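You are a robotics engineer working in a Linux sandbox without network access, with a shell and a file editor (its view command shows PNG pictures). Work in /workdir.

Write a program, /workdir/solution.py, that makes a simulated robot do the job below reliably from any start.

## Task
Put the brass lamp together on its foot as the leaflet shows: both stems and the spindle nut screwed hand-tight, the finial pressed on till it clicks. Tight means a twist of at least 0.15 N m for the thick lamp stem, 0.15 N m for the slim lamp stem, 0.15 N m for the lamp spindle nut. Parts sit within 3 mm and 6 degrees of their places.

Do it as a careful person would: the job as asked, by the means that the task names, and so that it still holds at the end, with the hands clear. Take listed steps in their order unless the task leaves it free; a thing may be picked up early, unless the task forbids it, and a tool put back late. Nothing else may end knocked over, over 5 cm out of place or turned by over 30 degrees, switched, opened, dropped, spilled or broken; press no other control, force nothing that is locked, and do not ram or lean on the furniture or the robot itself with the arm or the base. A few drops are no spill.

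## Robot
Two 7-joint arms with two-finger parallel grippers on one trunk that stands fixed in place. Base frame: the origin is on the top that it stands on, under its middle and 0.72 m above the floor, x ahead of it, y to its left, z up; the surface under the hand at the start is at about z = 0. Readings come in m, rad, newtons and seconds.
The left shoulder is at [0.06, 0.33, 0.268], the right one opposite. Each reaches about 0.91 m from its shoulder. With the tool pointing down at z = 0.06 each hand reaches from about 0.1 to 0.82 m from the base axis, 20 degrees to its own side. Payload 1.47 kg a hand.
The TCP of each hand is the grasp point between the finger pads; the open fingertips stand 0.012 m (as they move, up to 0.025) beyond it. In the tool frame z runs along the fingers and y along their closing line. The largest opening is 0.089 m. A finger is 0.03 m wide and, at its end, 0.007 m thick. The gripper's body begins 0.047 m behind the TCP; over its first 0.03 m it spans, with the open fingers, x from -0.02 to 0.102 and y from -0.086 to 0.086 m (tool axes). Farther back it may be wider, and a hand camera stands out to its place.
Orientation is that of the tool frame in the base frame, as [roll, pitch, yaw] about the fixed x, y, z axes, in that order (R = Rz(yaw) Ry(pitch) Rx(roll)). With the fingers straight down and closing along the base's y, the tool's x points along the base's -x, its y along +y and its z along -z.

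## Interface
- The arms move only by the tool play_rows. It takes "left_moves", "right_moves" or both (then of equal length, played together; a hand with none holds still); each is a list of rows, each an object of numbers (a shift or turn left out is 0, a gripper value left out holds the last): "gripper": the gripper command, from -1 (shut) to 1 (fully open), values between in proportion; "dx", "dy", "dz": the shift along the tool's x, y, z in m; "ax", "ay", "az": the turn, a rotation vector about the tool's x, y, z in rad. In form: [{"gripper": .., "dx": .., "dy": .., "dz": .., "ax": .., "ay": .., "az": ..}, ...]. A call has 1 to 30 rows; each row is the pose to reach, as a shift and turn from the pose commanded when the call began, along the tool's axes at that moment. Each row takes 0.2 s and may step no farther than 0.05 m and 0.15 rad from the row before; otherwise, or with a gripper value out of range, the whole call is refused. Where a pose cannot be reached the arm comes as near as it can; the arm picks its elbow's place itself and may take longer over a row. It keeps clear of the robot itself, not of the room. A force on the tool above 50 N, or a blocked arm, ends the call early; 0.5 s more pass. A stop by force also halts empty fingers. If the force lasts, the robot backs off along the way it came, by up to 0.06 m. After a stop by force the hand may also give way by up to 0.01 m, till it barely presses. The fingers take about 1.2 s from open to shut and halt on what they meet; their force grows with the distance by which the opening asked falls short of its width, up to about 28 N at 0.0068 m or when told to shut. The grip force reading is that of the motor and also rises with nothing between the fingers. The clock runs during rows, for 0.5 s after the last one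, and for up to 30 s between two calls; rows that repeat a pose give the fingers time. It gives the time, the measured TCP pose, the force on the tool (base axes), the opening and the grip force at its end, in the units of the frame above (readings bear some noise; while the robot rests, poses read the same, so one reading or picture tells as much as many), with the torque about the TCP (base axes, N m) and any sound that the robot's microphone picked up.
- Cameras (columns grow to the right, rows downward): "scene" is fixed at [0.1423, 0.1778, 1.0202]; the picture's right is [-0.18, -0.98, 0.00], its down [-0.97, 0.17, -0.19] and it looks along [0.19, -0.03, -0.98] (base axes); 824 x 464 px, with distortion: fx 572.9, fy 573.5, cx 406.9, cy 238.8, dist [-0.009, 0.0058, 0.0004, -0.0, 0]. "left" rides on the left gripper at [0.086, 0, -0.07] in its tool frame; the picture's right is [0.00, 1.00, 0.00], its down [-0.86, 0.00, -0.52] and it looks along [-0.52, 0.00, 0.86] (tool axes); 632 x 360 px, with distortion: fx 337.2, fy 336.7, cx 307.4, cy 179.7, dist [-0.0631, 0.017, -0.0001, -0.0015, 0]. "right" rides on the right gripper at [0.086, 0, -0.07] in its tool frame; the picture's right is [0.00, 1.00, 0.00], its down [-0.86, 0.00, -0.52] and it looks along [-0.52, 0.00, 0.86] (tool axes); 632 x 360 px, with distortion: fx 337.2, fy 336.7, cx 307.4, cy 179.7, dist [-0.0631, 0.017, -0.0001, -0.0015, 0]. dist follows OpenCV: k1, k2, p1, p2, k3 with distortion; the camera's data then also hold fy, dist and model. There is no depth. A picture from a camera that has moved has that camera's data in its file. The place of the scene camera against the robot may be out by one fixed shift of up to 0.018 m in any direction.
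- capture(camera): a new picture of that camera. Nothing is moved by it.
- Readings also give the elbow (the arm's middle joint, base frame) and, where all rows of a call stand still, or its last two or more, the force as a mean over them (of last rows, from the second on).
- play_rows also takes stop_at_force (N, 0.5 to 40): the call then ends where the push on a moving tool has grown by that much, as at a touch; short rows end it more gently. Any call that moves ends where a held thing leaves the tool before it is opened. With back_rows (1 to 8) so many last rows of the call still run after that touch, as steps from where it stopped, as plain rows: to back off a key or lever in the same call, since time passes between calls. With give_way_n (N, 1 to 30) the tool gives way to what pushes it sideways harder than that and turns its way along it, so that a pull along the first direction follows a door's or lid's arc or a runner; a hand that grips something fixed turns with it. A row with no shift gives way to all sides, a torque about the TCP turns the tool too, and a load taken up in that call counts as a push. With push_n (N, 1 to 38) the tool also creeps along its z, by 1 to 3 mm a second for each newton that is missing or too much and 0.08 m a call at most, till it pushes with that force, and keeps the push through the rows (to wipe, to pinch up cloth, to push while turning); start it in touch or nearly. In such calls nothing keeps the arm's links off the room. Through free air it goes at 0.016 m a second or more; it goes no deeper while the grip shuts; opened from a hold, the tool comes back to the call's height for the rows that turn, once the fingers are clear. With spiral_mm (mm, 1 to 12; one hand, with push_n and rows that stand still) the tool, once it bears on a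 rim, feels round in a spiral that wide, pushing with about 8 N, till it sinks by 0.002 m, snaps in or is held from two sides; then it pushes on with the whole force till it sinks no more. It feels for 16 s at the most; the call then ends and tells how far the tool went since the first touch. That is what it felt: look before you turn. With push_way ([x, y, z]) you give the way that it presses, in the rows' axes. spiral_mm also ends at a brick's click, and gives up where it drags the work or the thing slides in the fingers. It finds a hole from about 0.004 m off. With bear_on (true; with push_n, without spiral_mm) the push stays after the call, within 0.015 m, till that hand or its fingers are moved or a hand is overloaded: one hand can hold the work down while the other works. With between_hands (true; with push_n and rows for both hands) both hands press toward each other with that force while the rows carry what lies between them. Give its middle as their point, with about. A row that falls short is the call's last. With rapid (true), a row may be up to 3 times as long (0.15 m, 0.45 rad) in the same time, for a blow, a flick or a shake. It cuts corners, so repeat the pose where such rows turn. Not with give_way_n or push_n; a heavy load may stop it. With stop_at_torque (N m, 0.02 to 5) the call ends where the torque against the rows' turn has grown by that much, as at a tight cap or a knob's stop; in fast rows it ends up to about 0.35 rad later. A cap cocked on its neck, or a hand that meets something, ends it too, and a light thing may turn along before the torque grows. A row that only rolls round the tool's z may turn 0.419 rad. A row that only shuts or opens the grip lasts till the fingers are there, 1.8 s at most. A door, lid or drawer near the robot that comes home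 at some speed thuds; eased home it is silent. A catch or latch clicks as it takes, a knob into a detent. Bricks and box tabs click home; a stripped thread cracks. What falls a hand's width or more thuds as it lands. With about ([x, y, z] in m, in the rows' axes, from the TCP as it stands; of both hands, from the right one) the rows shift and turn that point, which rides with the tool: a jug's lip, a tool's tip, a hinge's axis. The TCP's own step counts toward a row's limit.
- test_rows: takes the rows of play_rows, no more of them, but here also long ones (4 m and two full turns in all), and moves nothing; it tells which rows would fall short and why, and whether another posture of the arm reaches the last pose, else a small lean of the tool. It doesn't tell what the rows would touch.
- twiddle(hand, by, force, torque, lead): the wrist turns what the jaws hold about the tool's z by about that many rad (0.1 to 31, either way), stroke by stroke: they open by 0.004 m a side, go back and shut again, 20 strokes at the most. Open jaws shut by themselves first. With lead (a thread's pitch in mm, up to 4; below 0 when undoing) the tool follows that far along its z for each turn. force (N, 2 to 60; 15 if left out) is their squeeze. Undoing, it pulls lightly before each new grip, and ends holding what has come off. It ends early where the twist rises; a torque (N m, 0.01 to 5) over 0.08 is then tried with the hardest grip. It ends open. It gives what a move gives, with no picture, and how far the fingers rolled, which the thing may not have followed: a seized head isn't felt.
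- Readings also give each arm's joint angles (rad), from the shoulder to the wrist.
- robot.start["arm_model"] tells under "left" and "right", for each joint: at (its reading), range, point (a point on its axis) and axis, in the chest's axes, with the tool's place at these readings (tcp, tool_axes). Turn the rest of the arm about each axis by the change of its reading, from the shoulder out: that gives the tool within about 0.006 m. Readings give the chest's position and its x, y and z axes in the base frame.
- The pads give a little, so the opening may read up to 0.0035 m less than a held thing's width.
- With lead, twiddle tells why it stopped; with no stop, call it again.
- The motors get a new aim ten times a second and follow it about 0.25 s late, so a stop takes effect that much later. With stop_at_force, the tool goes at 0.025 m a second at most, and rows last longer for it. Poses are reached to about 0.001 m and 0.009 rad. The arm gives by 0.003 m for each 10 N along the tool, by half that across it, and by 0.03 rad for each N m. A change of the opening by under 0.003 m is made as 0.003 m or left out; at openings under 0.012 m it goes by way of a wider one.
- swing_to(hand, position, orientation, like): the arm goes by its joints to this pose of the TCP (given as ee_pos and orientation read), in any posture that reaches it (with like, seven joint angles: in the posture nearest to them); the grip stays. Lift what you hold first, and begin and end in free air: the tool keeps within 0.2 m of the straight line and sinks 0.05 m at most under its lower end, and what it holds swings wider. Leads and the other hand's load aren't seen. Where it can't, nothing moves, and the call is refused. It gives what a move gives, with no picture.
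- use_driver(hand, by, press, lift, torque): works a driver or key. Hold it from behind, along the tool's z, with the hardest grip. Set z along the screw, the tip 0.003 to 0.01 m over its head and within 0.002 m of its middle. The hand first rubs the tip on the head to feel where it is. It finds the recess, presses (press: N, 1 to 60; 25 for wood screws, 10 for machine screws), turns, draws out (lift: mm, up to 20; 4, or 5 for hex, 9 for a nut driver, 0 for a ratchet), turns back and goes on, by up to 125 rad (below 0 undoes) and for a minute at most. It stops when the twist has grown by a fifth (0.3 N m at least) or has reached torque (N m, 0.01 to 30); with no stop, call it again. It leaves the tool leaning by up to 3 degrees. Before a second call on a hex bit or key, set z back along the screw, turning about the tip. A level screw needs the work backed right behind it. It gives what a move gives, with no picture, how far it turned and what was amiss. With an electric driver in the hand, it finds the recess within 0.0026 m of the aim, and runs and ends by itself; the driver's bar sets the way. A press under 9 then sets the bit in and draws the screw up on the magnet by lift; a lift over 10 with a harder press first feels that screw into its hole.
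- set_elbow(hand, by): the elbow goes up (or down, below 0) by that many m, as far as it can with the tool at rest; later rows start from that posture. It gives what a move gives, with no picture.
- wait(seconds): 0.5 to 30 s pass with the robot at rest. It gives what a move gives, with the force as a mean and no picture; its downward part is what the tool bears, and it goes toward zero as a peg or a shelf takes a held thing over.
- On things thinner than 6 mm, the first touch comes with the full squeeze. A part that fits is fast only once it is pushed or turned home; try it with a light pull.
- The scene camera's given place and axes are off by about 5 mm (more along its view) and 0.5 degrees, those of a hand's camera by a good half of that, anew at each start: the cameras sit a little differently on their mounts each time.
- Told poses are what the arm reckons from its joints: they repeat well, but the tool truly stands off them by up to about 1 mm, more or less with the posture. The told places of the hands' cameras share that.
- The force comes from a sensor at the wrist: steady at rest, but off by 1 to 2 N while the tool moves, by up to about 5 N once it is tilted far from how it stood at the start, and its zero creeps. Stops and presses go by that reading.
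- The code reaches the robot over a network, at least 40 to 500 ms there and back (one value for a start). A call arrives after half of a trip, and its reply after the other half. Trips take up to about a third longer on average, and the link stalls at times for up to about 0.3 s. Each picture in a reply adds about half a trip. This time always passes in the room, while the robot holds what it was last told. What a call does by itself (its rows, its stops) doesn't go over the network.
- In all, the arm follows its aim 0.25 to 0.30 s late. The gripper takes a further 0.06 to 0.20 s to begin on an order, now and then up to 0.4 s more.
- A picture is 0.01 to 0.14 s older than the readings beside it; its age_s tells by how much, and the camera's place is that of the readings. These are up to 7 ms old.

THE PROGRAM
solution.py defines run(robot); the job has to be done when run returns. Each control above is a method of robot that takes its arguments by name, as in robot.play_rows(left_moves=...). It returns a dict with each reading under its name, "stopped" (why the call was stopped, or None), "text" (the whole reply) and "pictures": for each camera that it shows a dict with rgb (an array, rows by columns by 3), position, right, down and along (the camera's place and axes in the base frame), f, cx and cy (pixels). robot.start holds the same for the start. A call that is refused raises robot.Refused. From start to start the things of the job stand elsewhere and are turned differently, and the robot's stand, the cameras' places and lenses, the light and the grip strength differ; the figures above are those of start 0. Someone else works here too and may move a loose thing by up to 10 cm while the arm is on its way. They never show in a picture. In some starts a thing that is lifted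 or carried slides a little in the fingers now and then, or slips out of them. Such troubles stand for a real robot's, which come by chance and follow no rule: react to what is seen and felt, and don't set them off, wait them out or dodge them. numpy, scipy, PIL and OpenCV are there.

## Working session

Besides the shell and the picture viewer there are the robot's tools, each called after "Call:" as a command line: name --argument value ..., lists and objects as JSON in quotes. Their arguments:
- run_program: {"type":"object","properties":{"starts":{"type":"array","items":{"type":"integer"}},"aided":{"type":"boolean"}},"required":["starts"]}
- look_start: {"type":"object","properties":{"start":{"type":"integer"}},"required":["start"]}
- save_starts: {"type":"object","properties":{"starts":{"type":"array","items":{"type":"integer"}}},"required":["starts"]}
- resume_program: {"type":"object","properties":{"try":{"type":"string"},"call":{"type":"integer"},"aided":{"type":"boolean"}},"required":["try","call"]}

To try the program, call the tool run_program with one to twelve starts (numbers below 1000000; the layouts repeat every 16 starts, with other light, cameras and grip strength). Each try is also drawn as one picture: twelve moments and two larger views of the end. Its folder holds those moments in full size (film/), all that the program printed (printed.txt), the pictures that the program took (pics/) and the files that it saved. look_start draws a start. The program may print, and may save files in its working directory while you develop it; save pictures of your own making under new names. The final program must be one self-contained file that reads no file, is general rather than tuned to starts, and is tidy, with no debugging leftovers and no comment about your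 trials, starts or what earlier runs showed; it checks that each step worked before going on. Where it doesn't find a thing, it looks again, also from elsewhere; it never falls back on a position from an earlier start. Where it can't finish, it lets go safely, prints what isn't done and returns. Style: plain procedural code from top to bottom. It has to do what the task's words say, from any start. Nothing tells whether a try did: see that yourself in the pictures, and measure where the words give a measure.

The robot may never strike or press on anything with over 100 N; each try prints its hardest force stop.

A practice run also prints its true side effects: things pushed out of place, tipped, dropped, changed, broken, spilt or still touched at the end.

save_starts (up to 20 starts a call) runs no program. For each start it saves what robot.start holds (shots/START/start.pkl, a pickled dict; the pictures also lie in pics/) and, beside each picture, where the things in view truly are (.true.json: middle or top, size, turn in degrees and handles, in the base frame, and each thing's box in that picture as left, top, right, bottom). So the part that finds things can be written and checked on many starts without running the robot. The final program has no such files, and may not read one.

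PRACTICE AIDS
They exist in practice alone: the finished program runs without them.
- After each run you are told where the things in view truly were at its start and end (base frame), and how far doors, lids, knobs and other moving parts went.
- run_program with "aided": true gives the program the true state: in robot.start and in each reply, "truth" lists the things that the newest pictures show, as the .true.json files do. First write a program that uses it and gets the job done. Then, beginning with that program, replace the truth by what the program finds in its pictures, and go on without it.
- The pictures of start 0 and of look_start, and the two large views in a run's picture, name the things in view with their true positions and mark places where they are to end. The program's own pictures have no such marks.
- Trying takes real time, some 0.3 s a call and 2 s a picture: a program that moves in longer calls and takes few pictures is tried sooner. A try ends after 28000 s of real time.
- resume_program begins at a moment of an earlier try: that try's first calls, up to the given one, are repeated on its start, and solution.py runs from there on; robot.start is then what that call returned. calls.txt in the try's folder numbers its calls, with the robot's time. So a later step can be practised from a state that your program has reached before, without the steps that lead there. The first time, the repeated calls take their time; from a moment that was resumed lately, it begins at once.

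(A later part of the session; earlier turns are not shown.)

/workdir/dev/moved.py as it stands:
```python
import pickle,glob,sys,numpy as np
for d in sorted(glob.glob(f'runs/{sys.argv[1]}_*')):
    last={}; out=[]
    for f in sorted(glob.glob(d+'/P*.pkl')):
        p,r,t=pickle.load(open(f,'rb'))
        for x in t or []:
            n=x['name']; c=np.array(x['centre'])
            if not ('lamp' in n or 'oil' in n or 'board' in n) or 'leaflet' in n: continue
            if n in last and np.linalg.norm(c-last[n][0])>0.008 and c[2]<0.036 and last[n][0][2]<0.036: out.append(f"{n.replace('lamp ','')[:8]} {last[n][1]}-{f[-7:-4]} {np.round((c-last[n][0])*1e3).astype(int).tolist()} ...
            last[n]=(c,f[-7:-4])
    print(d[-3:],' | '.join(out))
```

Call:
run_program --starts '[128,129,131,132,133,135,136,137,139,140,141,142]' --aided true

```text
start 128: the program ran to its end; ended at 1125 s after 418 calls; force stops 0; side effects: none; picture: runs/021_start128/film.png
truly, at the start (base frame, m): lamp drip dish middle [0.405, 0.303, 0.016], turned -167.0 degrees; round lamp bead middle [0.209, 0.319, 0.019], turned -56.0 degrees; flat lamp collar middle [0.307, 0.335, 0.014], turned -90.0 degrees; spouted oil bowl middle [0.449, 0.091, 0.018], turned 143.0 degrees; thick lamp stem middle [0.305, 0.008, 0.025], turned 76.0 degrees; slim lamp stem middle [0.171, 0.146, 0.019], turned 81.0 degrees; lamp spindle nut middle [0.15, 0.228, 0.012], turned 136.0 degrees; pointed lamp finial middle [0.546, 0.328, 0.01], turned 56.0 degrees; mug middle [0.383, 0.525, 0.124], turned -128.0 degrees; tea cup middle [0.473, 0.531, 0.116], turned -97.0 degrees; mug middle [0.314, 0.532, 0.124], turned -114.0 degrees; tea cup middle [0.547, 0.523, 0.116],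 turned -92.0 degrees; serving tray middle [0.45, 0.6, 0.1], turned -90.0 degrees; lamp leaflet middle [0.665, 0.175, 0.133], turned -90.0 degrees; blue polishing board middle [0.342, 0.175, 0.005], turned -90.0 degrees; peanut packet middle [0.55, 0.66, 0.128], turned -91.0 degrees
truly, at the end (base frame, m): lamp drip dish middle [0.303, 0.179, 0.05], turned -177.0 degrees; round lamp bead middle [0.302, 0.177, 0.116], turned -116.0 degrees; flat lamp collar middle [0.303, 0.177, 0.131], turned -91.0 degrees; spouted oil bowl middle [0.303, 0.18, 0.187], turned 158.0 degrees; thick lamp stem middle [0.302, 0.177, 0.097], turned 162.0 degrees; slim lamp stem middle [0.302, 0.177, 0.164], turned 151.0 degrees; lamp spindle nut middle [0.302, 0.177, 0.204], turned -115.0 degrees; pointed lamp finial middle [0.302, 0.177, 0.236], turned 69.0 degrees; milk jug middle [0.48, -0.25, 0.05], turned 60.0 degrees; saucer middle [0.275, -0.32, 0.009], turned -90.0 degrees; saucer middle [0.275, -0.155, 0.009], turned -90.0 degrees; teaspoon middle [0.38, -0.16, 0.007], turned 93.0 degrees; tea bag middle [0.382, -0.375, 0.004], turned 24.0 degrees; teaspoon middle [0.42, -0.16, 0.007], turned 86.0 degrees; sugar bowl lid middle [0.55, -0.125, 0.076], turned -90.0 degrees; tea bag middle [0.46, -0.375, 0.004], turned -70.0 degrees
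The lamp is together.
loose [] calls 418 pics 48 t 1125 cpu 56 rss 223

start 129: the program ran to its end; ended at 1251 s after 495 calls; force stops 0; side effects: none; picture: runs/021_start129/film.png
truly, at the start (base frame, m): lamp drip dish middle [0.427, 0.32, 0.016], turned -90.0 degrees; round lamp bead middle [0.174, 0.341, 0.019], turned -13.0 degrees; flat lamp collar middle [0.307, 0.335, 0.014], turned -90.0 degrees; spouted oil bowl middle [0.474, 0.088, 0.018], turned -113.0 degrees; thick lamp stem middle [0.212, 0.28, 0.025], turned 46.0 degrees; slim lamp stem middle [0.153, 0.111, 0.013], turned 84.0 degrees; lamp spindle nut middle [0.237, 0.041, 0.022], turned -122.0 degrees; pointed lamp finial middle [0.521, 0.187, 0.014], turned -115.0 degrees; mug middle [0.383, 0.525, 0.124], turned -128.0 degrees; mug middle [0.314, 0.532, 0.124], turned -114.0 degrees; tea cup middle [0.473, 0.531, 0.116], turned -97.0 degrees; serving tray middle [0.45, 0.6, 0.1], turned -90.0 degrees; paper napkin middle [0.325, 0.649, 0.092], its own corners [[0.257, 0.716, 0.117], [0.254, 0.581, 0.114], [0.404, 0.581, 0.088], [0.404, 0.717, 0.088]], 100% lying open; tea cup middle [0.547, 0.523, 0.116], turned -92.0 degrees; mixture packet middle [0.483, 0.67, 0.108], turned 178.0 degrees; low stool middle [0.472, 0.605, 0.04], turned -97.0 degrees
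truly, at the end (base frame, m): lamp drip dish middle [0.299, 0.178, 0.05], turned -123.0 degrees; spouted oil bowl middle [0.297, 0.175, 0.187], turned -25.0 degrees; thick lamp stem middle [0.3, 0.179, 0.097], turned 120.0 degrees; lamp spindle nut middle [0.3, 0.179, 0.204], turned -178.0 degrees; pointed lamp finial middle [0.3, 0.179, 0.236], turned -153.0 degrees; milk jug middle [0.48, -0.25, 0.05], turned 60.0 degrees; saucer middle [0.275, -0.32, 0.009], turned -90.0 degrees; saucer middle [0.275, -0.155, 0.009], turned -90.0 degrees; teaspoon middle [0.38, -0.16, 0.007], turned 93.0 degrees; tea bag middle [0.382, -0.375, 0.004], turned 24.0 degrees; teaspoon middle [0.42, -0.16, 0.007], turned 86.0 degrees; sugar bowl lid middle [0.55, -0.125, 0.076], turned -90.0 degrees; tea bag middle [0.46, -0.375, 0.004], turned -70.0 degrees; sponge middle [0.26, -0.455, 0.016]; tea bag middle [0.415, -0.445, 0.004], turned -23.0 degrees; teapot lid middle [0.651, -0.263, 0.11], turned 70.0 degrees
The lamp is together.
loose [] calls 495 pics 56 t 1251 cpu 58 rss 223

start 131: the program ran to its end; ended at 1082 s after 403 calls; force stops 0; side effects: none; picture: runs/021_start131/film.png
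truly, at the start (base frame, m): lamp drip dish middle [0.484, 0.377, 0.016], turned 10.0 degrees; round lamp bead middle [0.189, 0.32, 0.019], turned 28.0 degrees; flat lamp collar middle [0.294, 0.358, 0.014], turned -153.0 degrees; spouted oil bowl middle [0.469, 0.051, 0.018], turned 10.0 degrees; thick lamp stem middle [0.342, 0.068, 0.025], turned -143.0 degrees; slim lamp stem middle [0.208, 0.091, 0.022], turned 135.0 degrees; lamp spindle nut middle [0.172, 0.235, 0.022], turned -105.0 degrees; pointed lamp finial middle [0.452, 0.278, 0.023], turned -15.0 degrees; mug middle [0.383, 0.575, 0.124], turned -128.0 degrees; tea cup middle [0.473, 0.581, 0.116], turned -97.0 degrees; mug middle [0.314, 0.582, 0.124], turned -114.0 degrees; tea cup middle [0.547, 0.573, 0.116], turned -92.0 degrees; serving tray middle [0.45, 0.65, 0.1], turned -90.0 degrees; low stool middle [0.472, 0.655, 0.04], turned -97.0 degrees; paper napkin middle [0.326, 0.699, 0.092], its own corners [[0.257, 0.766, 0.117], [0.254, 0.631, 0.114], [0.404, 0.631, 0.088], [0.404, 0.767, 0.088]], 100% lying open; mixture packet middle [0.483, 0.72, 0.108], turned 178.0 degrees
truly, at the end (base frame, m): lamp drip dish middle [0.297, 0.226, 0.05], turned -33.0 degrees; spouted oil bowl middle [0.295, 0.224, 0.187], turned -45.0 degrees; thick lamp stem middle [0.298, 0.227, 0.097], turned 136.0 degrees; lamp spindle nut middle [0.298, 0.227, 0.204], turned 24.0 degrees; pointed lamp finial middle [0.298, 0.227, 0.236], turned -175.0 degrees; milk jug middle [0.48, -0.2, 0.05], turned 60.0 degrees; saucer middle [0.275, -0.27, 0.009], turned -90.0 degrees; tea bag middle [0.382, -0.325, 0.004], turned 24.0 degrees; sponge middle [0.26, -0.405, 0.016]; saucer middle [0.275, -0.105, 0.009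], turned -90.0 degrees; tea bag middle [0.46, -0.325, 0.004], turned -70.0 degrees; teaspoon middle [0.38, -0.11, 0.007], turned 93.0 degrees; tea bag middle [0.415, -0.395, 0.004], turned -23.0 degrees; teaspoon middle [0.42, -0.11, 0.007], turned 86.0 degrees; sugar bowl lid middle [0.55, -0.075, 0.076], turned -90.0 degrees; lamp foot middle [0.298, 0.227, 0.034], turned -92.0 degrees
The lamp is together.
loose [] calls 403 pics 50 t 1082 cpu 57 rss 223

start 132: the program ran to its end; ended at 724 s after 389 calls; force stops 0; side effects: none; picture: runs/021_start132/film.png
truly, at the start (base frame, m): lamp drip dish middle [0.427, 0.37, 0.016], turned -90.0 degrees; round lamp bead middle [0.21, 0.399, 0.019], turned 66.0 degrees; flat lamp collar middle [0.328, 0.37, 0.014], turned 101.0 degrees; spouted oil bowl middle [0.458, 0.046, 0.018], turned 102.0 degrees; thick lamp stem middle [0.288, 0.127, 0.025], turned -28.0 degrees; slim lamp stem middle [0.181, 0.263, 0.022], turned 63.0 degrees; lamp spindle nut middle [0.156, 0.04, 0.012], turned 170.0 degrees; pointed lamp finial middle [0.538, 0.274, 0.01], turned -12.0 degrees; mug middle [0.383, 0.575, 0.124], turned -128.0 degrees; tea cup middle [0.473, 0.581, 0.116], turned -97.0 degrees; tea cup middle [0.547, 0.573, 0.116], turned -92.0 degrees; serving tray middle [0.45, 0.65, 0.1], turned -90.0 degrees; low stool middle [0.472, 0.655, 0.04], turned -97.0 degrees; peanut packet middle [0.55, 0.71, 0.128], turned -91.0 degrees; mixture packet middle [0.483, 0.72, 0.108], turned 178.0 degrees; zip bag middle [0.546, 0.711, 0.112]
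truly, at the end (base frame, m): lamp drip dish middle [0.301, 0.227, 0.05], turned -122.0 degrees; round lamp bead middle [0.301, 0.226, 0.116], turned -130.0 degrees; flat lamp collar middle [0.302, 0.226, 0.131], turned 60.0 degrees; spouted oil bowl middle [0.458, 0.045, 0.018], turned 102.0 degrees; thick lamp stem middle [0.301, 0.226, 0.097], turned 113.0 degrees; slim lamp stem middle [0.125, 0.295, 0.013], turned -23.0 degrees; lamp spindle nut middle [0.158, 0.117, 0.013], turned 1.0 degrees; pointed lamp finial middle [0.538, 0.274, 0.01], turned -12.0 degrees; milk jug middle [0.48, -0.2, 0.05], turned 60.0 degrees; saucer middle [0.275, -0.27, 0.009], turned -90.0 degrees; tea bag middle [0.382, -0.325, 0.004], turned 24.0 degrees; sponge middle [0.26, -0.405, 0.016]; saucer middle [0.275, -0.105, 0.009], turned -90.0 degrees; tea bag middle [0.46, -0.325, 0.004], turned -70.0 degrees; teaspoon middle [0.38, -0.11, 0.007], turned 93.0 degrees; tea bag middle [0.415, -0.395, 0.004], turned -23.0 degrees
Not done: the slim stem could not be put on. Parts not yet on the lamp for good: slim stem, bowl, nut, finial.
loose ['slim stem', 'bowl', 'nut', 'finial'] calls 389 pics 93 t 724 cpu 88 rss 222

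start 133: the program ran to its end; ended at 1481 s after 692 calls; force stops 0; side effects: none; picture: runs/021_start133/film.png
truly, at the start (base frame, m): lamp drip dish middle [0.45, 0.362, 0.016], turned 47.0 degrees; round lamp bead middle [0.19, 0.406, 0.019], turned 112.0 degrees; flat lamp collar middle [0.328, 0.357, 0.014], turned 144.0 degrees; spouted oil bowl middle [0.502, 0.128, 0.018], turned -7.0 degrees; thick lamp stem middle [0.444, 0.008, 0.022], turned -6.0 degrees; slim lamp stem middle [0.137, 0.237, 0.013], turned -138.0 degrees; lamp spindle nut middle [0.174, 0.18, 0.021], turned 60.0 degrees; pointed lamp finial middle [0.416, 0.257, 0.022], turned -144.0 degrees; mug middle [0.383, 0.575, 0.124], turned -128.0 degrees; mug middle [0.314, 0.582, 0.124], turned -114.0 degrees; tea cup middle [0.473, 0.581, 0.116], turned -97.0 degrees; serving tray middle [0.45, 0.65, 0.1], turned -90.0 degrees; sugar bowl lid middle [0.55, -0.075, 0.076], turned -90.0 degrees; tea cup middle [0.547, 0.573, 0.116], turned -92.0 degrees; paper napkin middle [0.326, 0.699, 0.092], its own corners [[0.257, 0.766, 0.117], [0.254, 0.631, 0.114], [0.404, 0.631, 0.088], [0.404, 0.767, 0.088]], 100% lying open; paper napkin middle [0.326, 0.699, 0.089], its own corners [[0.256, 0.766, 0.113], [0.254, 0.631, 0.111], [0.404, 0.631, 0.086], [0.404, 0.767, 0.086]], 100% lying open
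truly, at the end (base frame, m): lamp drip dish middle [0.3, 0.224, 0.05], turned 140.0 degrees; spouted oil bowl middle [0.304, 0.221, 0.187], turned 61.0 degrees; lamp spindle nut middle [0.301, 0.223, 0.204], turned -1.0 degrees; pointed lamp finial middle [0.414, 0.35, 0.022], turned -134.0 degrees; milk jug middle [0.48, -0.2, 0.05], turned 60.0 degrees; saucer middle [0.275, -0.27, 0.009], turned -90.0 degrees; tea bag middle [0.382, -0.325, 0.004], turned 24.0 degrees; sponge middle [0.26, -0.405, 0.016]; saucer middle [0.275, -0.105, 0.009], turned -90.0 degrees; tea bag middle [0.46, -0.325, 0.004], turned -70.0 degrees; teaspoon middle [0.38, -0.11, 0.007], turned 93.0 degrees; tea bag middle [0.415, -0.395, 0.004], turned -23.0 degrees; teaspoon middle [0.42, -0.11, 0.007], turned 86.0 degrees; sugar bowl lid middle [0.55, -0.075, 0.076], turned -90.0 degrees; lamp foot middle [0.301, 0.223, 0.034], turned -89.0 degrees; teapot lid middle [0.651, -0.213, 0.11], turned 70.0 degrees
Not done: the finial could not be put on. Parts not yet on the lamp for good: finial.
loose ['finial'] calls 692 pics 91 t 1481 cpu 98 rss 223

start 135: the program ran to its end; ended at 1197 s after 455 calls; force stops 0; side effects: none; picture: runs/021_start135/film.png
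truly, at the start (base frame, m): lamp drip dish middle [0.374, 0.459, 0.016], turned -153.0 degrees; round lamp bead middle [0.164, 0.422, 0.016], turned 103.0 degrees; flat lamp collar middle [0.259, 0.488, 0.014], turned -151.0 degrees; spouted oil bowl middle [0.481, 0.171, 0.018], turned 115.0 degrees; thick lamp stem middle [0.325, 0.173, 0.025], turned 128.0 degrees; slim lamp stem middle [0.138, 0.151, 0.013], turned -56.0 degrees; lamp spindle nut middle [0.212, 0.148, 0.022], turned 4.0 degrees; pointed lamp finial middle [0.413, 0.352, 0.023], turned -160.0 degrees; mug middle [0.383, 0.675, 0.124], turned -128.0 degrees; sugar bowl lid middle [0.55, 0.025, 0.076], turned -90.0 degrees; mug middle [0.314, 0.682, 0.124], turned -114.0 degrees; tea cup middle [0.472, 0.681, 0.116], turned -97.0 degrees; teaspoon middle [0.38, -0.01, 0.007], turned 93.0 degrees; teaspoon middle [0.42, -0.01, 0.007], turned 86.0 degrees; milk jug middle [0.48, -0.1, 0.05], turned 60.0 degrees; sugar bowl middle [0.55, 0.025, 0.033], turned -90.0 degrees
truly, at the end (base frame, m): lamp drip dish middle [0.294, 0.329, 0.05], turned -170.0 degrees; flat lamp collar middle [0.295, 0.33, 0.131], turned -158.0 degrees; spouted oil bowl middle [0.292, 0.332, 0.187], turned -136.0 degrees; thick lamp stem middle [0.294, 0.329, 0.097], turned 140.0 degrees; lamp spindle nut middle [0.294, 0.329, 0.204], turned -156.0 degrees; pointed lamp finial middle [0.294, 0.329, 0.236], turned -111.0 degrees; sponge middle [0.26, -0.305, 0.016]; tea bag middle [0.382, -0.225, 0.004], turned 24.0 degrees; saucer middle [0.275, -0.17, 0.009], turned -90.0 degrees; tea bag middle [0.415, -0.295, 0.004], turned -23.0 degrees; milk jug middle [0.48, -0.1, 0.05], turned 60.0 degrees; tea bag middle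 [0.46, -0.225, 0.004], turned -70.0 degrees; lamp foot middle [0.294, 0.329, 0.034], turned -90.0 degrees; saucer middle [0.275, -0.005, 0.009], turned -90.0 degrees; blue polishing board middle [0.338, 0.328, 0.005], turned -90.0 degrees; teapot lid middle [0.651, -0.113, 0.11], turned 70.0 degrees
The lamp is together.
loose [] calls 455 pics 58 t 1196 cpu 60 rss 230

start 136: the program ran to its end; ended at 1141 s after 452 calls; force stops 0; side effects: none; picture: runs/021_start136/film.png
truly, at the start (base frame, m): lamp drip dish middle [0.482, 0.35, 0.016], turned -123.0 degrees; round lamp bead middle [0.175, 0.363, 0.019], turned -167.0 degrees; flat lamp collar middle [0.289, 0.374, 0.014], turned 158.0 degrees; spouted oil bowl middle [0.481, 0.141, 0.018], turned 51.0 degrees; thick lamp stem middle [0.348, 0.127, 0.025], turned 25.0 degrees; slim lamp stem middle [0.247, 0.127, 0.022], turned 67.0 degrees; lamp spindle nut middle [0.154, 0.186, 0.014], turned 176.0 degrees; pointed lamp finial middle [0.555, 0.268, 0.01], turned -51.0 degrees; mug middle [0.383, 0.575, 0.124], turned -128.0 degrees; mug middle [0.314, 0.582, 0.124], turned -114.0 degrees; tea cup middle [0.473, 0.581, 0.116], turned -97.0 degrees; sugar bowl lid middle [0.55, -0.075, 0.076], turned -90.0 degrees; tea cup middle [0.547, 0.573, 0.116], turned -92.0 degrees; serving tray middle [0.45, 0.65, 0.1], turned -90.0 degrees; sugar bowl middle [0.55, -0.075, 0.033], turned -90.0 degrees; paper napkin middle [0.326, 0.699, 0.092], its own corners [[0.257, 0.766, 0.117], [0.254, 0.631, 0.114], [0.404, 0.631, 0.088], [0.404, 0.767, 0.088]], 100% lying open
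truly, at the end (base frame, m): lamp drip dish middle [0.294, 0.226, 0.05], turned -104.0 degrees; spouted oil bowl middle [0.299, 0.228, 0.187], turned 131.0 degrees; lamp spindle nut middle [0.295, 0.225, 0.204], turned 155.0 degrees; pointed lamp finial middle [0.295, 0.225, 0.236], turned -30.0 degrees; milk jug middle [0.48, -0.2, 0.05], turned 60.0 degrees; saucer middle [0.275, -0.27, 0.009], turned -90.0 degrees; tea bag middle [0.382, -0.325, 0.004], turned 24.0 degrees; sponge middle [0.26, -0.405, 0.016]; saucer middle [0.275, -0.105, 0.009], turned -90.0 degrees; tea bag middle [0.46, -0.325, 0.004], turned -70.0 degrees; teaspoon middle [0.38, -0.11, 0.007], turned 93.0 degrees; tea bag middle [0.415, -0.395, 0.004], turned -23.0 degrees; teaspoon middle [0.42, -0.11, 0.007], turned 86.0 degrees; sugar bowl lid middle [0.55, -0.075, 0.076], turned -90.0 degrees; teapot lid middle [0.651, -0.213, 0.11], turned 70.0 degrees; lamp foot middle [0.295, 0.225, 0.034], turned -94.0 degrees
The lamp is together.
loose [] calls 452 pics 54 t 1141 cpu 60 rss 223

start 137: the program ran to its end; ended at 1222 s after 646 calls; force stops 0; side effects: none; picture: runs/021_start137/film.png
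truly, at the start (base frame, m): lamp drip dish middle [0.427, 0.37, 0.016], turned -90.0 degrees; round lamp bead middle [0.232, 0.368, 0.019], turned 2.0 degrees; flat lamp collar middle [0.423, 0.218, 0.014], turned 81.0 degrees; spouted oil bowl middle [0.485, 0.047, 0.018], turned -140.0 degrees; thick lamp stem middle [0.289, 0.102, 0.025], turned 33.0 degrees; slim lamp stem middle [0.136, 0.208, 0.013], turned -92.0 degrees; lamp spindle nut middle [0.173, 0.147, 0.022], turned -155.0 degrees; pointed lamp finial middle [0.48, 0.273, 0.023], turned -11.0 degrees; mug middle [0.383, 0.575, 0.124], turned -128.0 degrees; mug middle [0.314, 0.582, 0.124], turned -114.0 degrees; tea cup middle [0.473, 0.581, 0.116], turned -97.0 degrees; sugar bowl lid middle [0.55, -0.075, 0.076], turned -90.0 degrees; teaspoon middle [0.38, -0.11, 0.007], turned 93.0 degrees; teaspoon middle [0.42, -0.11, 0.007], turned 86.0 degrees; tea cup middle [0.547, 0.573, 0.116], turned -92.0 degrees; sugar bowl middle [0.55, -0.075, 0.033], turned -90.0 degrees
truly, at the end (base frame, m): lamp drip dish middle [0.3, 0.227, 0.05], turned -96.0 degrees; round lamp bead middle [0.301, 0.227, 0.116], turned 11.0 degrees; flat lamp collar middle [0.3, 0.227, 0.131], turned -4.0 degrees; spouted oil bowl middle [0.302, 0.229, 0.187], turned 151.0 degrees; thick lamp stem middle [0.301, 0.226, 0.097], turned 107.0 degrees; slim lamp stem middle [0.301, 0.226, 0.164], turned 106.0 degrees; lamp spindle nut middle [0.372, 0.097, 0.022], turned -90.0 degrees; pointed lamp finial middle [0.479, 0.271, 0.022], turned -101.0 degrees; milk jug middle [0.48, -0.2, 0.05], turned 60.0 degrees; saucer middle [0.275, -0.27, 0.009], turned -90.0 degrees; tea bag middle [0.382, -0.325, 0.004], turned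 24.0 degrees; sponge middle [0.26, -0.405, 0.016]; saucer middle [0.275, -0.105, 0.009], turned -90.0 degrees; tea bag middle [0.46, -0.325, 0.004], turned -70.0 degrees; teaspoon middle [0.38, -0.11, 0.007], turned 93.0 degrees; tea bag middle [0.415, -0.395, 0.004], turned -23.0 degrees
Not done: the nut could not be put on. Parts not yet on the lamp for good: nut, finial.
loose ['nut', 'finial'] calls 646 pics 76 t 1222 cpu 72 rss 226

start 139: the program ran to its end; ended at 1289 s after 537 calls; force stops 0; side effects: none; picture: runs/021_start139/film.png
truly, at the start (base frame, m): lamp drip dish middle [0.46, 0.357, 0.016], turned -154.0 degrees; round lamp bead middle [0.205, 0.409, 0.019], turned 67.0 degrees; flat lamp collar middle [0.283, 0.406, 0.014], turned -172.0 degrees; spouted oil bowl middle [0.456, 0.107, 0.018], turned -4.0 degrees; thick lamp stem middle [0.336, 0.079, 0.025], turned 104.0 degrees; slim lamp stem middle [0.159, 0.036, 0.016], turned 143.0 degrees; lamp spindle nut middle [0.256, 0.13, 0.022], turned 157.0 degrees; pointed lamp finial middle [0.478, 0.255, 0.022], turned -107.0 degrees; mug middle [0.383, 0.575, 0.124], turned -128.0 degrees; tea cup middle [0.473, 0.581, 0.116], turned -97.0 degrees; mug middle [0.314, 0.582, 0.124], turned -114.0 degrees; tea cup middle [0.547, 0.573, 0.116], turned -92.0 degrees; serving tray middle [0.45, 0.65, 0.1], turned -90.0 degrees; low stool middle [0.472, 0.655, 0.04], turned -97.0 degrees; sugar bowl lid middle [0.55, -0.075, 0.076], turned -90.0 degrees; paper napkin middle [0.326, 0.699, 0.092], its own corners [[0.257, 0.766, 0.117], [0.254, 0.631, 0.114], [0.404, 0.631, 0.088], [0.404, 0.767, 0.088]], 100% lying open
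truly, at the end (base frame, m): lamp drip dish middle [0.301, 0.226, 0.05], turned 175.0 degrees; flat lamp collar middle [0.301, 0.225, 0.131], turned 178.0 degrees; spouted oil bowl middle [0.302, 0.221, 0.187], turned 29.0 degrees; thick lamp stem middle [0.3, 0.226, 0.097], turned 178.0 degrees; lamp spindle nut middle [0.3, 0.226, 0.204], turned 97.0 degrees; pointed lamp finial middle [0.3, 0.226, 0.236], turned -144.0 degrees; milk jug middle [0.48, -0.2, 0.05], turned 60.0 degrees; saucer middle [0.275, -0.27, 0.009], turned -90.0 degrees; tea bag middle [0.382, -0.325, 0.004], turned 24.0 degrees; sponge middle [0.26, -0.405, 0.016]; saucer middle [0.275, -0.105, 0.009], turned -90.0 degrees; tea bag middle [0.46, -0.325, 0.004], turned -70.0 degrees; teaspoon middle [0.38, -0.11, 0.007], turned 93.0 degrees; tea bag middle [0.415, -0.395, 0.004], turned -23.0 degrees; teaspoon middle [0.42, -0.11, 0.007], turned 86.0 degrees; sugar bowl lid middle [0.55, -0.075, 0.076], turned -90.0 degrees
The lamp is together.
loose [] calls 537 pics 69 t 1288 cpu 70 rss 223

start 140: the program ran to its end; ended at 1113 s after 405 calls; force stops 0; side effects: none; picture: runs/021_start140/film.png
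truly, at the start (base frame, m): lamp drip dish middle [0.401, 0.37, 0.016], turned -20.0 degrees; round lamp bead middle [0.206, 0.279, 0.019], turned -164.0 degrees; flat lamp collar middle [0.288, 0.388, 0.014], turned -90.0 degrees; spouted oil bowl middle [0.464, 0.089, 0.018], turned 149.0 degrees; thick lamp stem middle [0.211, 0.395, 0.025], turned -21.0 degrees; slim lamp stem middle [0.128, 0.214, 0.013], turned 73.0 degrees; lamp spindle nut middle [0.18, 0.052, 0.022], turned -52.0 degrees; pointed lamp finial middle [0.526, 0.218, 0.014], turned -123.0 degrees; mug middle [0.383, 0.575, 0.124], turned -128.0 degrees; tea cup middle [0.473, 0.581, 0.116], turned -97.0 degrees; tea cup middle [0.547, 0.573, 0.116], turned -92.0 degrees; mug middle [0.314, 0.582, 0.124], turned -114.0 degrees; serving tray middle [0.45, 0.65, 0.1], turned -90.0 degrees; sugar bowl lid middle [0.55, -0.075, 0.076], turned -90.0 degrees; low stool middle [0.472, 0.655, 0.04], turned -97.0 degrees; peanut packet middle [0.55, 0.71, 0.128], turned -91.0 degrees
truly, at the end (base frame, m): lamp drip dish middle [0.3, 0.228, 0.05], turned -146.0 degrees; spouted oil bowl middle [0.3, 0.232, 0.187], turned 178.0 degrees; lamp spindle nut middle [0.3, 0.228, 0.204], turned 129.0 degrees; pointed lamp finial middle [0.3, 0.228, 0.236], turned -162.0 degrees; milk jug middle [0.48, -0.2, 0.05], turned 60.0 degrees; saucer middle [0.275, -0.27, 0.009], turned -90.0 degrees; tea bag middle [0.382, -0.325, 0.004], turned 24.0 degrees; sponge middle [0.26, -0.405, 0.016]; saucer middle [0.275, -0.105, 0.009], turned -90.0 degrees; tea bag middle [0.46, -0.325, 0.004], turned -70.0 degrees; teaspoon middle [0.38, -0.11, 0.007], turned 93.0 degrees; tea bag middle [0.415, -0.395, 0.004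], turned -23.0 degrees; teaspoon middle [0.42, -0.11, 0.007], turned 86.0 degrees; sugar bowl lid middle [0.55, -0.075, 0.076], turned -90.0 degrees; lamp foot middle [0.3, 0.228, 0.034], turned -91.0 degrees; teapot lid middle [0.651, -0.213, 0.11], turned 70.0 degrees
The lamp is together.
loose [] calls 405 pics 46 t 1112 cpu 50 rss 226

start 141: the program ran to its end; ended at 1174 s after 439 calls; force stops 0; side effects: none; picture: runs/021_start141/film.png
truly, at the start (base frame, m): lamp drip dish middle [0.5, 0.317, 0.016], turned 89.0 degrees; round lamp bead middle [0.194, 0.33, 0.019], turned -118.0 degrees; flat lamp collar middle [0.297, 0.286, 0.014], turned 52.0 degrees; spouted oil bowl middle [0.443, 0.094, 0.018], turned -166.0 degrees; thick lamp stem middle [0.348, -0.029, 0.025], turned -35.0 degrees; slim lamp stem middle [0.127, 0.157, 0.013], turned 12.0 degrees; lamp spindle nut middle [0.197, 0.007, 0.022], turned 145.0 degrees; pointed lamp finial middle [0.506, 0.228, 0.023], turned 128.0 degrees; mug middle [0.383, 0.525, 0.124], turned -128.0 degrees; mug middle [0.314, 0.532, 0.124], turned -114.0 degrees; tea cup middle [0.472, 0.531, 0.116], turned -97.0 degrees; tea cup middle [0.547, 0.524, 0.116], turned -92.0 degrees; serving tray middle [0.45, 0.6, 0.1], turned -90.0 degrees; paper napkin middle [0.325, 0.649, 0.092], its own corners [[0.257, 0.716, 0.117], [0.254, 0.581, 0.114], [0.404, 0.581, 0.088], [0.404, 0.717, 0.088]], 100% lying open; paper napkin middle [0.325, 0.649, 0.089], its own corners [[0.256, 0.716, 0.113], [0.254, 0.581, 0.111], [0.404, 0.581, 0.086], [0.404, 0.717, 0.086]], 100% lying open; mixture packet middle [0.483, 0.67, 0.108], turned 178.0 degrees
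truly, at the end (base frame, m): lamp drip dish middle [0.303, 0.175, 0.05], turned 89.0 degrees; spouted oil bowl middle [0.303, 0.178, 0.187], turned 169.0 degrees; thick lamp stem middle [0.303, 0.175, 0.097], turned 133.0 degrees; lamp spindle nut middle [0.303, 0.175, 0.204], turned 128.0 degrees; pointed lamp finial middle [0.303, 0.175, 0.236], turned 151.0 degrees; milk jug middle [0.48, -0.25, 0.05], turned 60.0 degrees; saucer middle [0.275, -0.32, 0.009], turned -90.0 degrees; saucer middle [0.275, -0.155, 0.009], turned -90.0 degrees; teaspoon middle [0.38, -0.16, 0.007], turned 93.0 degrees; tea bag middle [0.382, -0.375, 0.004], turned 24.0 degrees; teaspoon middle [0.42, -0.16, 0.007], turned 86.0 degrees; sugar bowl lid middle [0.55, -0.125, 0.076], turned -90.0 degrees; tea bag middle [0.46, -0.375, 0.004], turned -70.0 degrees; sponge middle [0.26, -0.455, 0.016]; tea bag middle [0.415, -0.445, 0.004], turned -23.0 degrees; teapot lid middle [0.651, -0.263, 0.11], turned 70.0 degrees
The lamp is together.
loose [] calls 439 pics 50 t 1174 cpu 53 rss 223

start 142: the program ran to its end; ended at 847 s after 350 calls; force stops 0; side effects: none; picture: runs/021_start142/film.png
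truly, at the start (base frame, m): lamp drip dish middle [0.466, 0.363, 0.016], turned 25.0 degrees; round lamp bead middle [0.212, 0.338, 0.019], turned 134.0 degrees; flat lamp collar middle [0.319, 0.34, 0.014], turned -85.0 degrees; spouted oil bowl middle [0.384, 0.045, 0.018], turned 155.0 degrees; thick lamp stem middle [0.294, 0.033, 0.025], turned -88.0 degrees; slim lamp stem middle [0.161, 0.124, 0.016], turned -179.0 degrees; lamp spindle nut middle [0.151, 0.255, 0.013], turned 53.0 degrees; pointed lamp finial middle [0.506, 0.262, 0.023], turned -136.0 degrees; mug middle [0.383, 0.575, 0.124], turned -128.0 degrees; tea cup middle [0.473, 0.581, 0.116], turned -97.0 degrees; tea cup middle [0.547, 0.573, 0.116], turned -92.0 degrees; mug middle [0.314, 0.582, 0.124], turned -114.0 degrees; sugar bowl lid middle [0.55, -0.075, 0.076], turned -90.0 degrees; serving tray middle [0.45, 0.65, 0.1], turned -90.0 degrees; sugar bowl middle [0.55, -0.075, 0.033], turned -90.0 degrees; low stool middle [0.472, 0.655, 0.04], turned -97.0 degrees
truly, at the end (base frame, m): lamp drip dish middle [0.302, 0.224, 0.05], turned -16.0 degrees; round lamp bead middle [0.301, 0.224, 0.116], turned 144.0 degrees; flat lamp collar middle [0.302, 0.224, 0.131], turned -145.0 degrees; spouted oil bowl middle [0.305, 0.223, 0.187], turned 74.0 degrees; thick lamp stem middle [0.301, 0.225, 0.097], turned 148.0 degrees; slim lamp stem middle [0.301, 0.225, 0.164], turned 107.0 degrees; lamp spindle nut middle [0.017, 0.213, 0.013], turned 24.0 degrees; pointed lamp finial middle [0.502, 0.263, 0.022], turned 145.0 degrees; milk jug middle [0.48, -0.2, 0.05], turned 60.0 degrees; saucer middle [0.275, -0.27, 0.009], turned -90.0 degrees; tea bag middle [0.382, -0.325, 0.004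], turned 24.0 degrees; sponge middle [0.26, -0.405, 0.016]; saucer middle [0.275, -0.105, 0.009], turned -90.0 degrees; tea bag middle [0.46, -0.325, 0.004], turned -70.0 degrees; teaspoon middle [0.38, -0.11, 0.007], turned 93.0 degrees; tea bag middle [0.415, -0.395, 0.004], turned -23.0 degrees
Not done: the nut could not be put on. Parts not yet on the lamp for good: nut, finial.
loose ['nut', 'finial'] calls 350 pics 48 t 846 cpu 115 rss 223
```

```bash
cd /workdir && ls runs | tail -15 && cp -r src dev/src_021 && cat dev/sm.sh dev/lg.sh && dev/sm.sh runs/021_start132 | tail -120 | cut -c1-220
```

```text
020_start124
020_start126
020_start127
021_start128
021_start129
021_start131
021_start132
021_start133
021_start135
021_start136
021_start137
021_start139
021_start140
021_start141
021_start142
#!/bin/bash
# sm.sh RUN [from] [to] : outline of a run
sed -n "/${2:-.}/,/${3:-NEVERMATCH}/p" /workdir/runs/$1/log.txt | grep -E "> put_on|< plan_grip|< take None|like (take|sight|survey|check|<gen)|< seat|< screw|< press|> survey|FAILED|REFUSED|leav|slip|thud|heard|blocked|limit|out of reach|Error" | sed -E 's/^ +//; s/< plan_grip/plan/; s/ lean.*pitch/ p/; s/ of .* mid/ /; s/ stem//; s/like //' | cut -c1-${W:-130}
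#!/bin/bash
# lg.sh RUN [from-regex] [to-regex] : compact log
sed -n "/${2:-.}/,/${3:-NEVERMATCH}/p" /workdir/runs/$1/log.txt | grep -v -E "capture [0-9]+$|swing_to.*\]$" | sed -E 's/stop_at_force=/sf/; s/^ +//; s/ Tz -?0\.0[0-9]?//' | cut -c1-${W:-190}sed: can't read /workdir/runs/runs/021_start132/log.txt: No such file or directory
```

```bash
cd /workdir && dev/sm.sh 021_start132 "put_on slim" | head -90
```

```text
> put_on slim
plan stand merit 4.2 w 25 p 64  [181.6 264.6 21.7] az -126 tilt 90.5
take 0.00 slim mid [181.6 264.6 21.7] az -126 tilt 90.5 truth [125.0 295.0 13.0] tilt 89
< take None
> survey
survey 0.83 bowl mid [453.8 46.8 18.0] az 0 tilt 0.0 truth [458.0 45.0 18.0] tilt 0
survey 0.83 finial mid [537.8 274.4 9.7] az 19 tilt 114.4 truth [538.0 274.0 10.0] tilt 115
survey 0.00 nut mid [156.1 41.4 11.7] az -101 tilt 90.9 truth [158.0 117.0 13.0] tilt 90
plan None
< take None
> survey
survey 0.81 bowl mid [453.8 46.8 18.0] az 0 tilt 0.0 truth [458.0 45.0 18.0] tilt 0
survey 0.82 finial mid [537.8 274.4 9.7] az 19 tilt 114.4 truth [538.0 274.0 10.0] tilt 115
survey 0.87 nut mid [158.1 118.3 12.4] az -87 tilt 88.9 truth [158.0 117.0 13.0] tilt 90
plan None
< take None
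> survey
survey 0.82 bowl mid [453.8 46.8 18.0] az 0 tilt 0.0 truth [458.0 45.0 18.0] tilt 0
survey 0.83 finial mid [537.8 274.4 9.7] az 19 tilt 114.4 truth [538.0 274.0 10.0] tilt 115
survey 0.87 nut mid [158.1 118.3 12.4] az -87 tilt 88.9 truth [158.0 117.0 13.0] tilt 90
plan None
< take None
> survey
survey 0.81 bowl mid [453.8 46.8 18.0] az 0 tilt 0.0 truth [458.0 45.0 18.0] tilt 0
survey 0.83 finial mid [537.8 274.4 9.7] az 19 tilt 114.4 truth [538.0 274.0 10.0] tilt 115
survey 0.86 nut mid [158.1 118.3 12.4] az -87 tilt 88.9 truth [158.0 117.0 13.0] tilt 90
plan None
< take None
> survey
survey 0.82 bowl mid [453.8 46.8 18.0] az 0 tilt 0.0 truth [458.0 45.0 18.0] tilt 0
survey 0.82 finial mid [537.8 274.4 9.7] az 19 tilt 114.4 truth [538.0 274.0 10.0] tilt 115
survey 0.89 nut mid [158.1 118.3 12.4] az -87 tilt 88.9 truth [158.0 117.0 13.0] tilt 90
plan None
< take None
> survey
survey 0.83 bowl mid [453.8 46.8 18.0] az 0 tilt 0.0 truth [458.0 45.0 18.0] tilt 0
survey 0.82 finial mid [537.8 274.4 9.7] az 19 tilt 114.4 truth [538.0 274.0 10.0] tilt 115
survey 0.87 nut mid [158.1 118.3 12.4] az -87 tilt 88.9 truth [158.0 117.0 13.0] tilt 90
plan None
< take None
> survey
survey 0.83 bowl mid [453.8 46.8 18.0] az 0 tilt 0.0 truth [458.0 45.0 18.0] tilt 0
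survey 0.83 finial mid [537.8 274.4 9.7] az 19 tilt 114.4 truth [538.0 274.0 10.0] tilt 115
survey 0.86 nut mid [158.1 118.3 12.4] az -87 tilt 88.9 truth [158.0 117.0 13.0] tilt 90
plan None
< take None
> survey
survey 0.82 bowl mid [453.8 46.8 18.0] az 0 tilt 0.0 truth [458.0 45.0 18.0] tilt 0
survey 0.82 finial mid [537.8 274.4 9.7] az 19 tilt 114.4 truth [538.0 274.0 10.0] tilt 115
survey 0.87 nut mid [158.1 118.3 12.4] az -87 tilt 88.9 truth [158.0 117.0 13.0] tilt 90
plan None
< take None
> survey
survey 0.82 bowl mid [453.8 46.8 18.0] az 0 tilt 0.0 truth [458.0 45.0 18.0] tilt 0
survey 0.84 finial mid [537.8 274.4 9.7] az 19 tilt 114.4 truth [538.0 274.0 10.0] tilt 115
survey 0.89 nut mid [158.1 118.3 12.4] az -87 tilt 88.9 truth [158.0 117.0 13.0] tilt 90
plan None
< take None
> survey
survey 0.84 bowl mid [453.8 46.8 18.0] az 0 tilt 0.0 truth [458.0 45.0 18.0] tilt 0
survey 0.83 finial mid [537.8 274.4 9.7] az 19 tilt 114.4 truth [538.0 274.0 10.0] tilt 115
survey 0.86 nut mid [158.1 118.3 12.4] az -87 tilt 88.9 truth [158.0 117.0 13.0] tilt 90
plan None
< take None
> survey
survey 0.81 bowl mid [453.8 46.8 18.0] az 0 tilt 0.0 truth [458.0 45.0 18.0] tilt 0
survey 0.83 finial mid [537.8 274.4 9.7] az 19 tilt 114.4 truth [538.0 274.0 10.0] tilt 115
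survey 0.88 nut mid [158.1 118.3 12.4] az -87 tilt 88.9 truth [158.0 117.0 13.0] tilt 90
plan None
< take None
> survey
survey 0.83 bowl mid [453.8 46.8 18.0] az 0 tilt 0.0 truth [458.0 45.0 18.0] tilt 0
survey 0.81 finial mid [537.8 274.4 9.7] az 19 tilt 114.4 truth [538.0 274.0 10.0] tilt 115
survey 0.89 nut mid [158.1 118.3 12.4] az -87 tilt 88.9 truth [158.0 117.0 13.0] tilt 90
plan None
< take None
> survey
survey 0.82 bowl mid [453.8 46.8 18.0] az 0 tilt 0.0 truth [458.0 45.0 18.0] tilt 0
survey 0.84 finial mid [537.8 274.4 9.7] az 19 tilt 114.4 truth [538.0 274.0 10.0] tilt 115
survey 0.86 nut mid [158.1 118.3 12.4] az -87 tilt 88.9 truth [158.0 117.0 13.0] tilt 90
plan None
< take None
> survey
survey 0.82 bowl mid [453.8 46.8 18.0] az 0 tilt 0.0 truth [458.0 45.0 18.0] tilt 0
survey 0.81 finial mid [537.8 274.4 9.7] az 19 tilt 114.4 truth [538.0 274.0 10.0] tilt 115
survey 0.88 nut mid [158.1 118.3 12.4] az -87 tilt 88.9 truth [158.0 117.0 13.0] tilt 90
plan None
< take None
> survey
survey 0.84 bowl mid [453.8 46.8 18.0] az 0 tilt 0.0 truth [458.0 45.0 18.0] tilt 0
```

```bash
cd /workdir && dev/sm.sh 021_start133 "put_on finial" | head -90
```

```text
> put_on finial
plan stand merit 4.9 w 26 p 72  [416.7 255.6 21.4] az 127 tilt 90.1
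take 0.86 finial mid [417.4 255.7 21.4] az 126 tilt 90.1 truth [416.0 257.0 22.0] tilt 90
< take None
> survey
plan lay merit 4.0 w 26 p 130  [411.2 251.7 18.7] az 116 tilt 113.7
take 0.82 finial mid [410.9 250.8 18.7] az 116 tilt 113.7 truth [410.0 253.0 19.0] tilt 115
plan lay merit 4.1 w 26 p 90  [417.0 322.7 22.8] az 120 tilt 89.7
take 0.94 finial mid [416.6 321.2 22.8] az 120 tilt 89.7 truth [415.0 324.0 22.0] tilt 93
plan lay merit 4.2 w 26 p 90  [416.9 347.8 22.4] az 140 tilt 90.3
take 0.94 finial mid [416.0 347.0 22.4] az 140 tilt 90.3 truth [414.0 349.0 22.0] tilt 93
plan lay merit 4.2 w 26 p 90  [417.0 348.2 22.2] az 140 tilt 89.9
take 0.93 finial mid [416.1 347.8 22.2] az 138 tilt 89.9 truth [415.0 350.0 22.0] tilt 93
plan lay merit 4.2 w 26 p 90  [416.7 348.3 22.1] az 140 tilt 89.9
take 0.93 finial mid [415.9 348.4 22.1] az 139 tilt 89.9 truth [414.0 350.0 22.0] tilt 93
plan lay merit 4.2 w 26 p 90  [416.9 348.1 22.1] az 140 tilt 89.9
take 0.94 finial mid [416.5 346.9 22.1] az 140 tilt 89.9 truth [415.0 349.0 22.0] tilt 93
plan lay merit 4.2 w 26 p 90  [416.8 347.9 22.1] az 140 tilt 90.1
take 0.93 finial mid [416.1 347.3 22.1] az 139 tilt 90.1 truth [414.0 349.0 22.0] tilt 93
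plan lay merit 4.2 w 26 p 90  [417.1 348.3 22.3] az 140 tilt 90.1
take 0.93 finial mid [416.0 348.1 22.3] az 139 tilt 90.1 truth [414.0 350.0 22.0] tilt 93
plan lay merit 4.2 w 26 p 90  [417.8 347.9 22.5] az 140 tilt 89.8
take 0.93 finial mid [417.2 347.4 22.5] az 140 tilt 89.8 truth [416.0 349.0 22.0] tilt 93
plan lay merit 4.2 w 26 p 90  [417.3 347.9 22.6] az 140 tilt 90.1
take 0.94 finial mid [417.0 347.1 22.6] az 139 tilt 90.1 truth [415.0 349.0 22.0] tilt 93
plan lay merit 4.2 w 26 p 90  [417.0 347.6 22.6] az 140 tilt 90.1
take 0.95 finial mid [416.7 346.9 22.6] az 139 tilt 90.1 truth [415.0 349.0 22.0] tilt 93
plan lay merit 4.2 w 26 p 90  [417.6 348.2 22.7] az 140 tilt 89.8
take 0.94 finial mid [416.9 348.0 22.7] az 139 tilt 89.8 truth [415.0 350.0 22.0] tilt 93
plan lay merit 4.2 w 26 p 90  [417.8 347.4 22.7] az 140 tilt 90.4
take 0.94 finial mid [417.0 346.8 22.7] az 140 tilt 90.4 truth [415.0 349.0 22.0] tilt 93
plan lay merit 4.2 w 26 p 90  [416.7 348.5 22.7] az 140 tilt 89.7
take 0.94 finial mid [415.8 348.2 22.7] az 139 tilt 89.7 truth [414.0 350.0 22.0] tilt 93
plan lay merit 4.2 w 26 p 90  [416.8 347.6 22.9] az 140 tilt 90.3
take 0.94 finial mid [416.5 347.0 22.9] az 139 tilt 90.3 truth [415.0 350.0 22.0] tilt 93
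```

```bash
cd /workdir && dev/sm.sh 021_start137 "put_on nut" | head -70; echo; dev/sm.sh 021_start142 "put_on nut" | head -40
```

```text
> put_on nut
plan lay merit 4.0 w 24 p 100  [173.0 147.8 20.8] az -155 tilt 90.6
take 0.91 nut mid [173.1 146.4 20.8] az -156 tilt 90.6 truth [173.0 146.0 21.0] tilt 93
plan stand merit 5.0 w 24 p 72  [368.8 101.1 20.9] az -180 tilt 90.0
take 0.94 nut mid [370.0 101.6 20.9] az -180 tilt 90.0 truth [370.0 101.0 22.0] tilt 90
343 swing_to REFUSED it found no way there; nothing moved
345 swing_to REFUSED it found no way there; nothing moved
go FAILED
plan stand merit 5.0 w 24 p 72  [369.7 100.7 21.1] az -180 tilt 89.6
take 0.93 nut mid [369.0 101.4 21.1] az -180 tilt 89.6 truth [369.0 101.0 22.0] tilt 90
364 swing_to REFUSED it found no way there; nothing moved
366 swing_to REFUSED it found no way there; nothing moved
go FAILED
plan stand merit 5.1 w 24 p 72  [370.3 99.8 21.6] az -180 tilt 89.2
take 0.93 nut mid [370.1 100.9 21.6] az -180 tilt 89.2 truth [371.0 101.0 22.0] tilt 90
385 swing_to REFUSED it found no way there; nothing moved
387 swing_to REFUSED it found no way there; nothing moved
go FAILED
plan stand merit 5.1 w 24 p 72  [370.2 99.9 21.7] az 180 tilt 89.4
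take 0.90 nut mid [369.2 100.6 21.7] az -180 tilt 89.4 truth [370.0 100.0 21.0] tilt 90
406 swing_to REFUSED it found no way there; nothing moved
408 swing_to REFUSED it found no way there; nothing moved
go FAILED
plan stand merit 5.1 w 24 p 72  [370.5 99.8 21.7] az 180 tilt 89.7
take 0.91 nut mid [371.2 100.5 21.7] az -180 tilt 89.7 truth [372.0 100.0 22.0] tilt 90
427 swing_to REFUSED it found no way there; nothing moved
429 swing_to REFUSED it found no way there; nothing moved
go FAILED
plan stand merit 5.0 w 24 p 72  [371.1 99.6 21.8] az 180 tilt 90.0
take 0.92 nut mid [371.7 100.1 21.8] az -180 tilt 90.0 truth [372.0 100.0 22.0] tilt 90
448 swing_to REFUSED it found no way there; nothing moved
450 swing_to REFUSED it found no way there; nothing moved
go FAILED
plan stand merit 5.1 w 24 p 72  [372.1 99.3 21.9] az 180 tilt 89.9
take 0.91 nut mid [372.0 100.0 21.9] az -179 tilt 89.9 truth [373.0 100.0 22.0] tilt 90
469 swing_to REFUSED it found no way there; nothing moved
471 swing_to REFUSED it found no way there; nothing moved
go FAILED
plan stand merit 5.1 w 24 p 72  [371.1 98.9 22.0] az 180 tilt 89.6
take 0.91 nut mid [371.0 99.6 22.0] az -180 tilt 89.6 truth [372.0 100.0 22.0] tilt 90
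490 swing_to REFUSED it found no way there; nothing moved
492 swing_to REFUSED it found no way there; nothing moved
go FAILED
plan stand merit 5.1 w 24 p 72  [371.7 99.0 21.8] az 180 tilt 89.3
take 0.92 nut mid [371.8 99.7 21.8] az -180 tilt 89.3 truth [372.0 100.0 22.0] tilt 90
511 swing_to REFUSED it found no way there; nothing moved
513 swing_to REFUSED it found no way there; nothing moved
go FAILED
plan stand merit 5.1 w 24 p 72  [372.2 98.5 21.9] az 180 tilt 89.0
take 0.92 nut mid [371.9 99.4 21.9] az -180 tilt 89.0 truth [373.0 99.0 22.0] tilt 90
532 swing_to REFUSED it found no way there; nothing moved
534 swing_to REFUSED it found no way there; nothing moved
go FAILED
plan stand merit 5.1 w 24 p 72  [371.6 98.3 22.0] az 180 tilt 88.8
take 0.91 nut mid [371.3 99.3 22.0] az -180 tilt 88.8 truth [372.0 99.0 22.0] tilt 90
553 swing_to REFUSED it found no way there; nothing moved
555 swing_to REFUSED it found no way there; nothing moved
go FAILED
plan stand merit 5.1 w 24 p 72  [371.5 97.7 21.8] az 180 tilt 88.5
take 0.92 nut mid [371.3 98.5 21.8] az 180 tilt 88.5 truth [372.0 98.0 22.0] tilt 90
574 swing_to REFUSED it found no way there; nothing moved
576 swing_to REFUSED it found no way there; nothing moved
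go FAILED
plan stand merit 5.1 w 24 p 72  [371.4 97.6 21.8] az 179 tilt 88.8
take 0.92 nut mid [371.6 98.3 21.8] az -180 tilt 88.8 truth [372.0 98.0 22.0] tilt 90
595 swing_to REFUSED it found no way there; nothing moved
597 swing_to REFUSED it found no way there; nothing moved
go FAILED
plan stand merit 5.1 w 24 p 72  [371.1 97.3 21.5] az 179 tilt 88.9
take 0.93 nut mid [371.5 97.8 21.5] az 180 tilt 88.9 truth [372.0 98.0 22.0] tilt 90

> put_on nut
plan lay merit 3.2 w 40 p 90  [20.2 211.7 13.4] az 124 tilt 103.0
go FAILED
< take None
plan lay merit 2.3 w 24 p 100  [20.2 211.7 13.4] az 124 tilt 103.0
go FAILED
< take None
plan lay merit 0.9 w 24 p 100  [20.2 211.7 13.4] az 124 tilt 103.0
go FAILED
< take None
plan lay merit 0.2 w 40 p 90  [20.2 211.7 13.4] az 124 tilt 103.0
go FAILED
< take None
plan lay merit -0.7 w 24 p 100  [20.2 211.7 13.4] az 124 tilt 103.0
go FAILED
< take None
plan lay merit -2.1 w 24 p 100  [20.2 211.7 13.4] az 124 tilt 103.0
go FAILED
< take None
plan lay merit -2.8 w 40 p 90  [20.2 211.7 13.4] az 124 tilt 103.0
go FAILED
< take None
plan lay merit -3.7 w 24 p 100  [20.2 211.7 13.4] az 124 tilt 103.0
go FAILED
< take None
plan lay merit -5.1 w 24 p 100  [20.2 211.7 13.4] az 124 tilt 103.0
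go FAILED
< take None
plan lay merit -5.8 w 40 p 90  [20.2 211.7 13.4] az 124 tilt 103.0
go FAILED
< take None
plan lay merit -6.7 w 24 p 100  [20.2 211.7 13.4] az 124 tilt 103.0
go FAILED
< take None
plan lay merit -8.1 w 24 p 100  [20.2 211.7 13.4] az 124 tilt 103.0
go FAILED
< take None
plan lay merit -8.8 w 40 p 90  [20.2 211.7 13.4] az 124 tilt 103.0
go FAILED
< take None
```

```bash
cd /workdir && python3 dev/moved.py 021 2>&1 | cut -c1-200 | head -80
```

```text
128 
129 flat col 163-174 [-68, 4, 0]
131 spindle  053-062 [21, -9, 0]
132 spindle  046-049 [2, 77, 1] | slim ste 060-069 [-56, 32, -9]
133 
135 
136 
137 flat col 165-176 [48, -49, 0]
139 
140 
141 
142 spindle  055-067 [-134, -42, 0] | spouted  285-298 [10, 0, 0]
```

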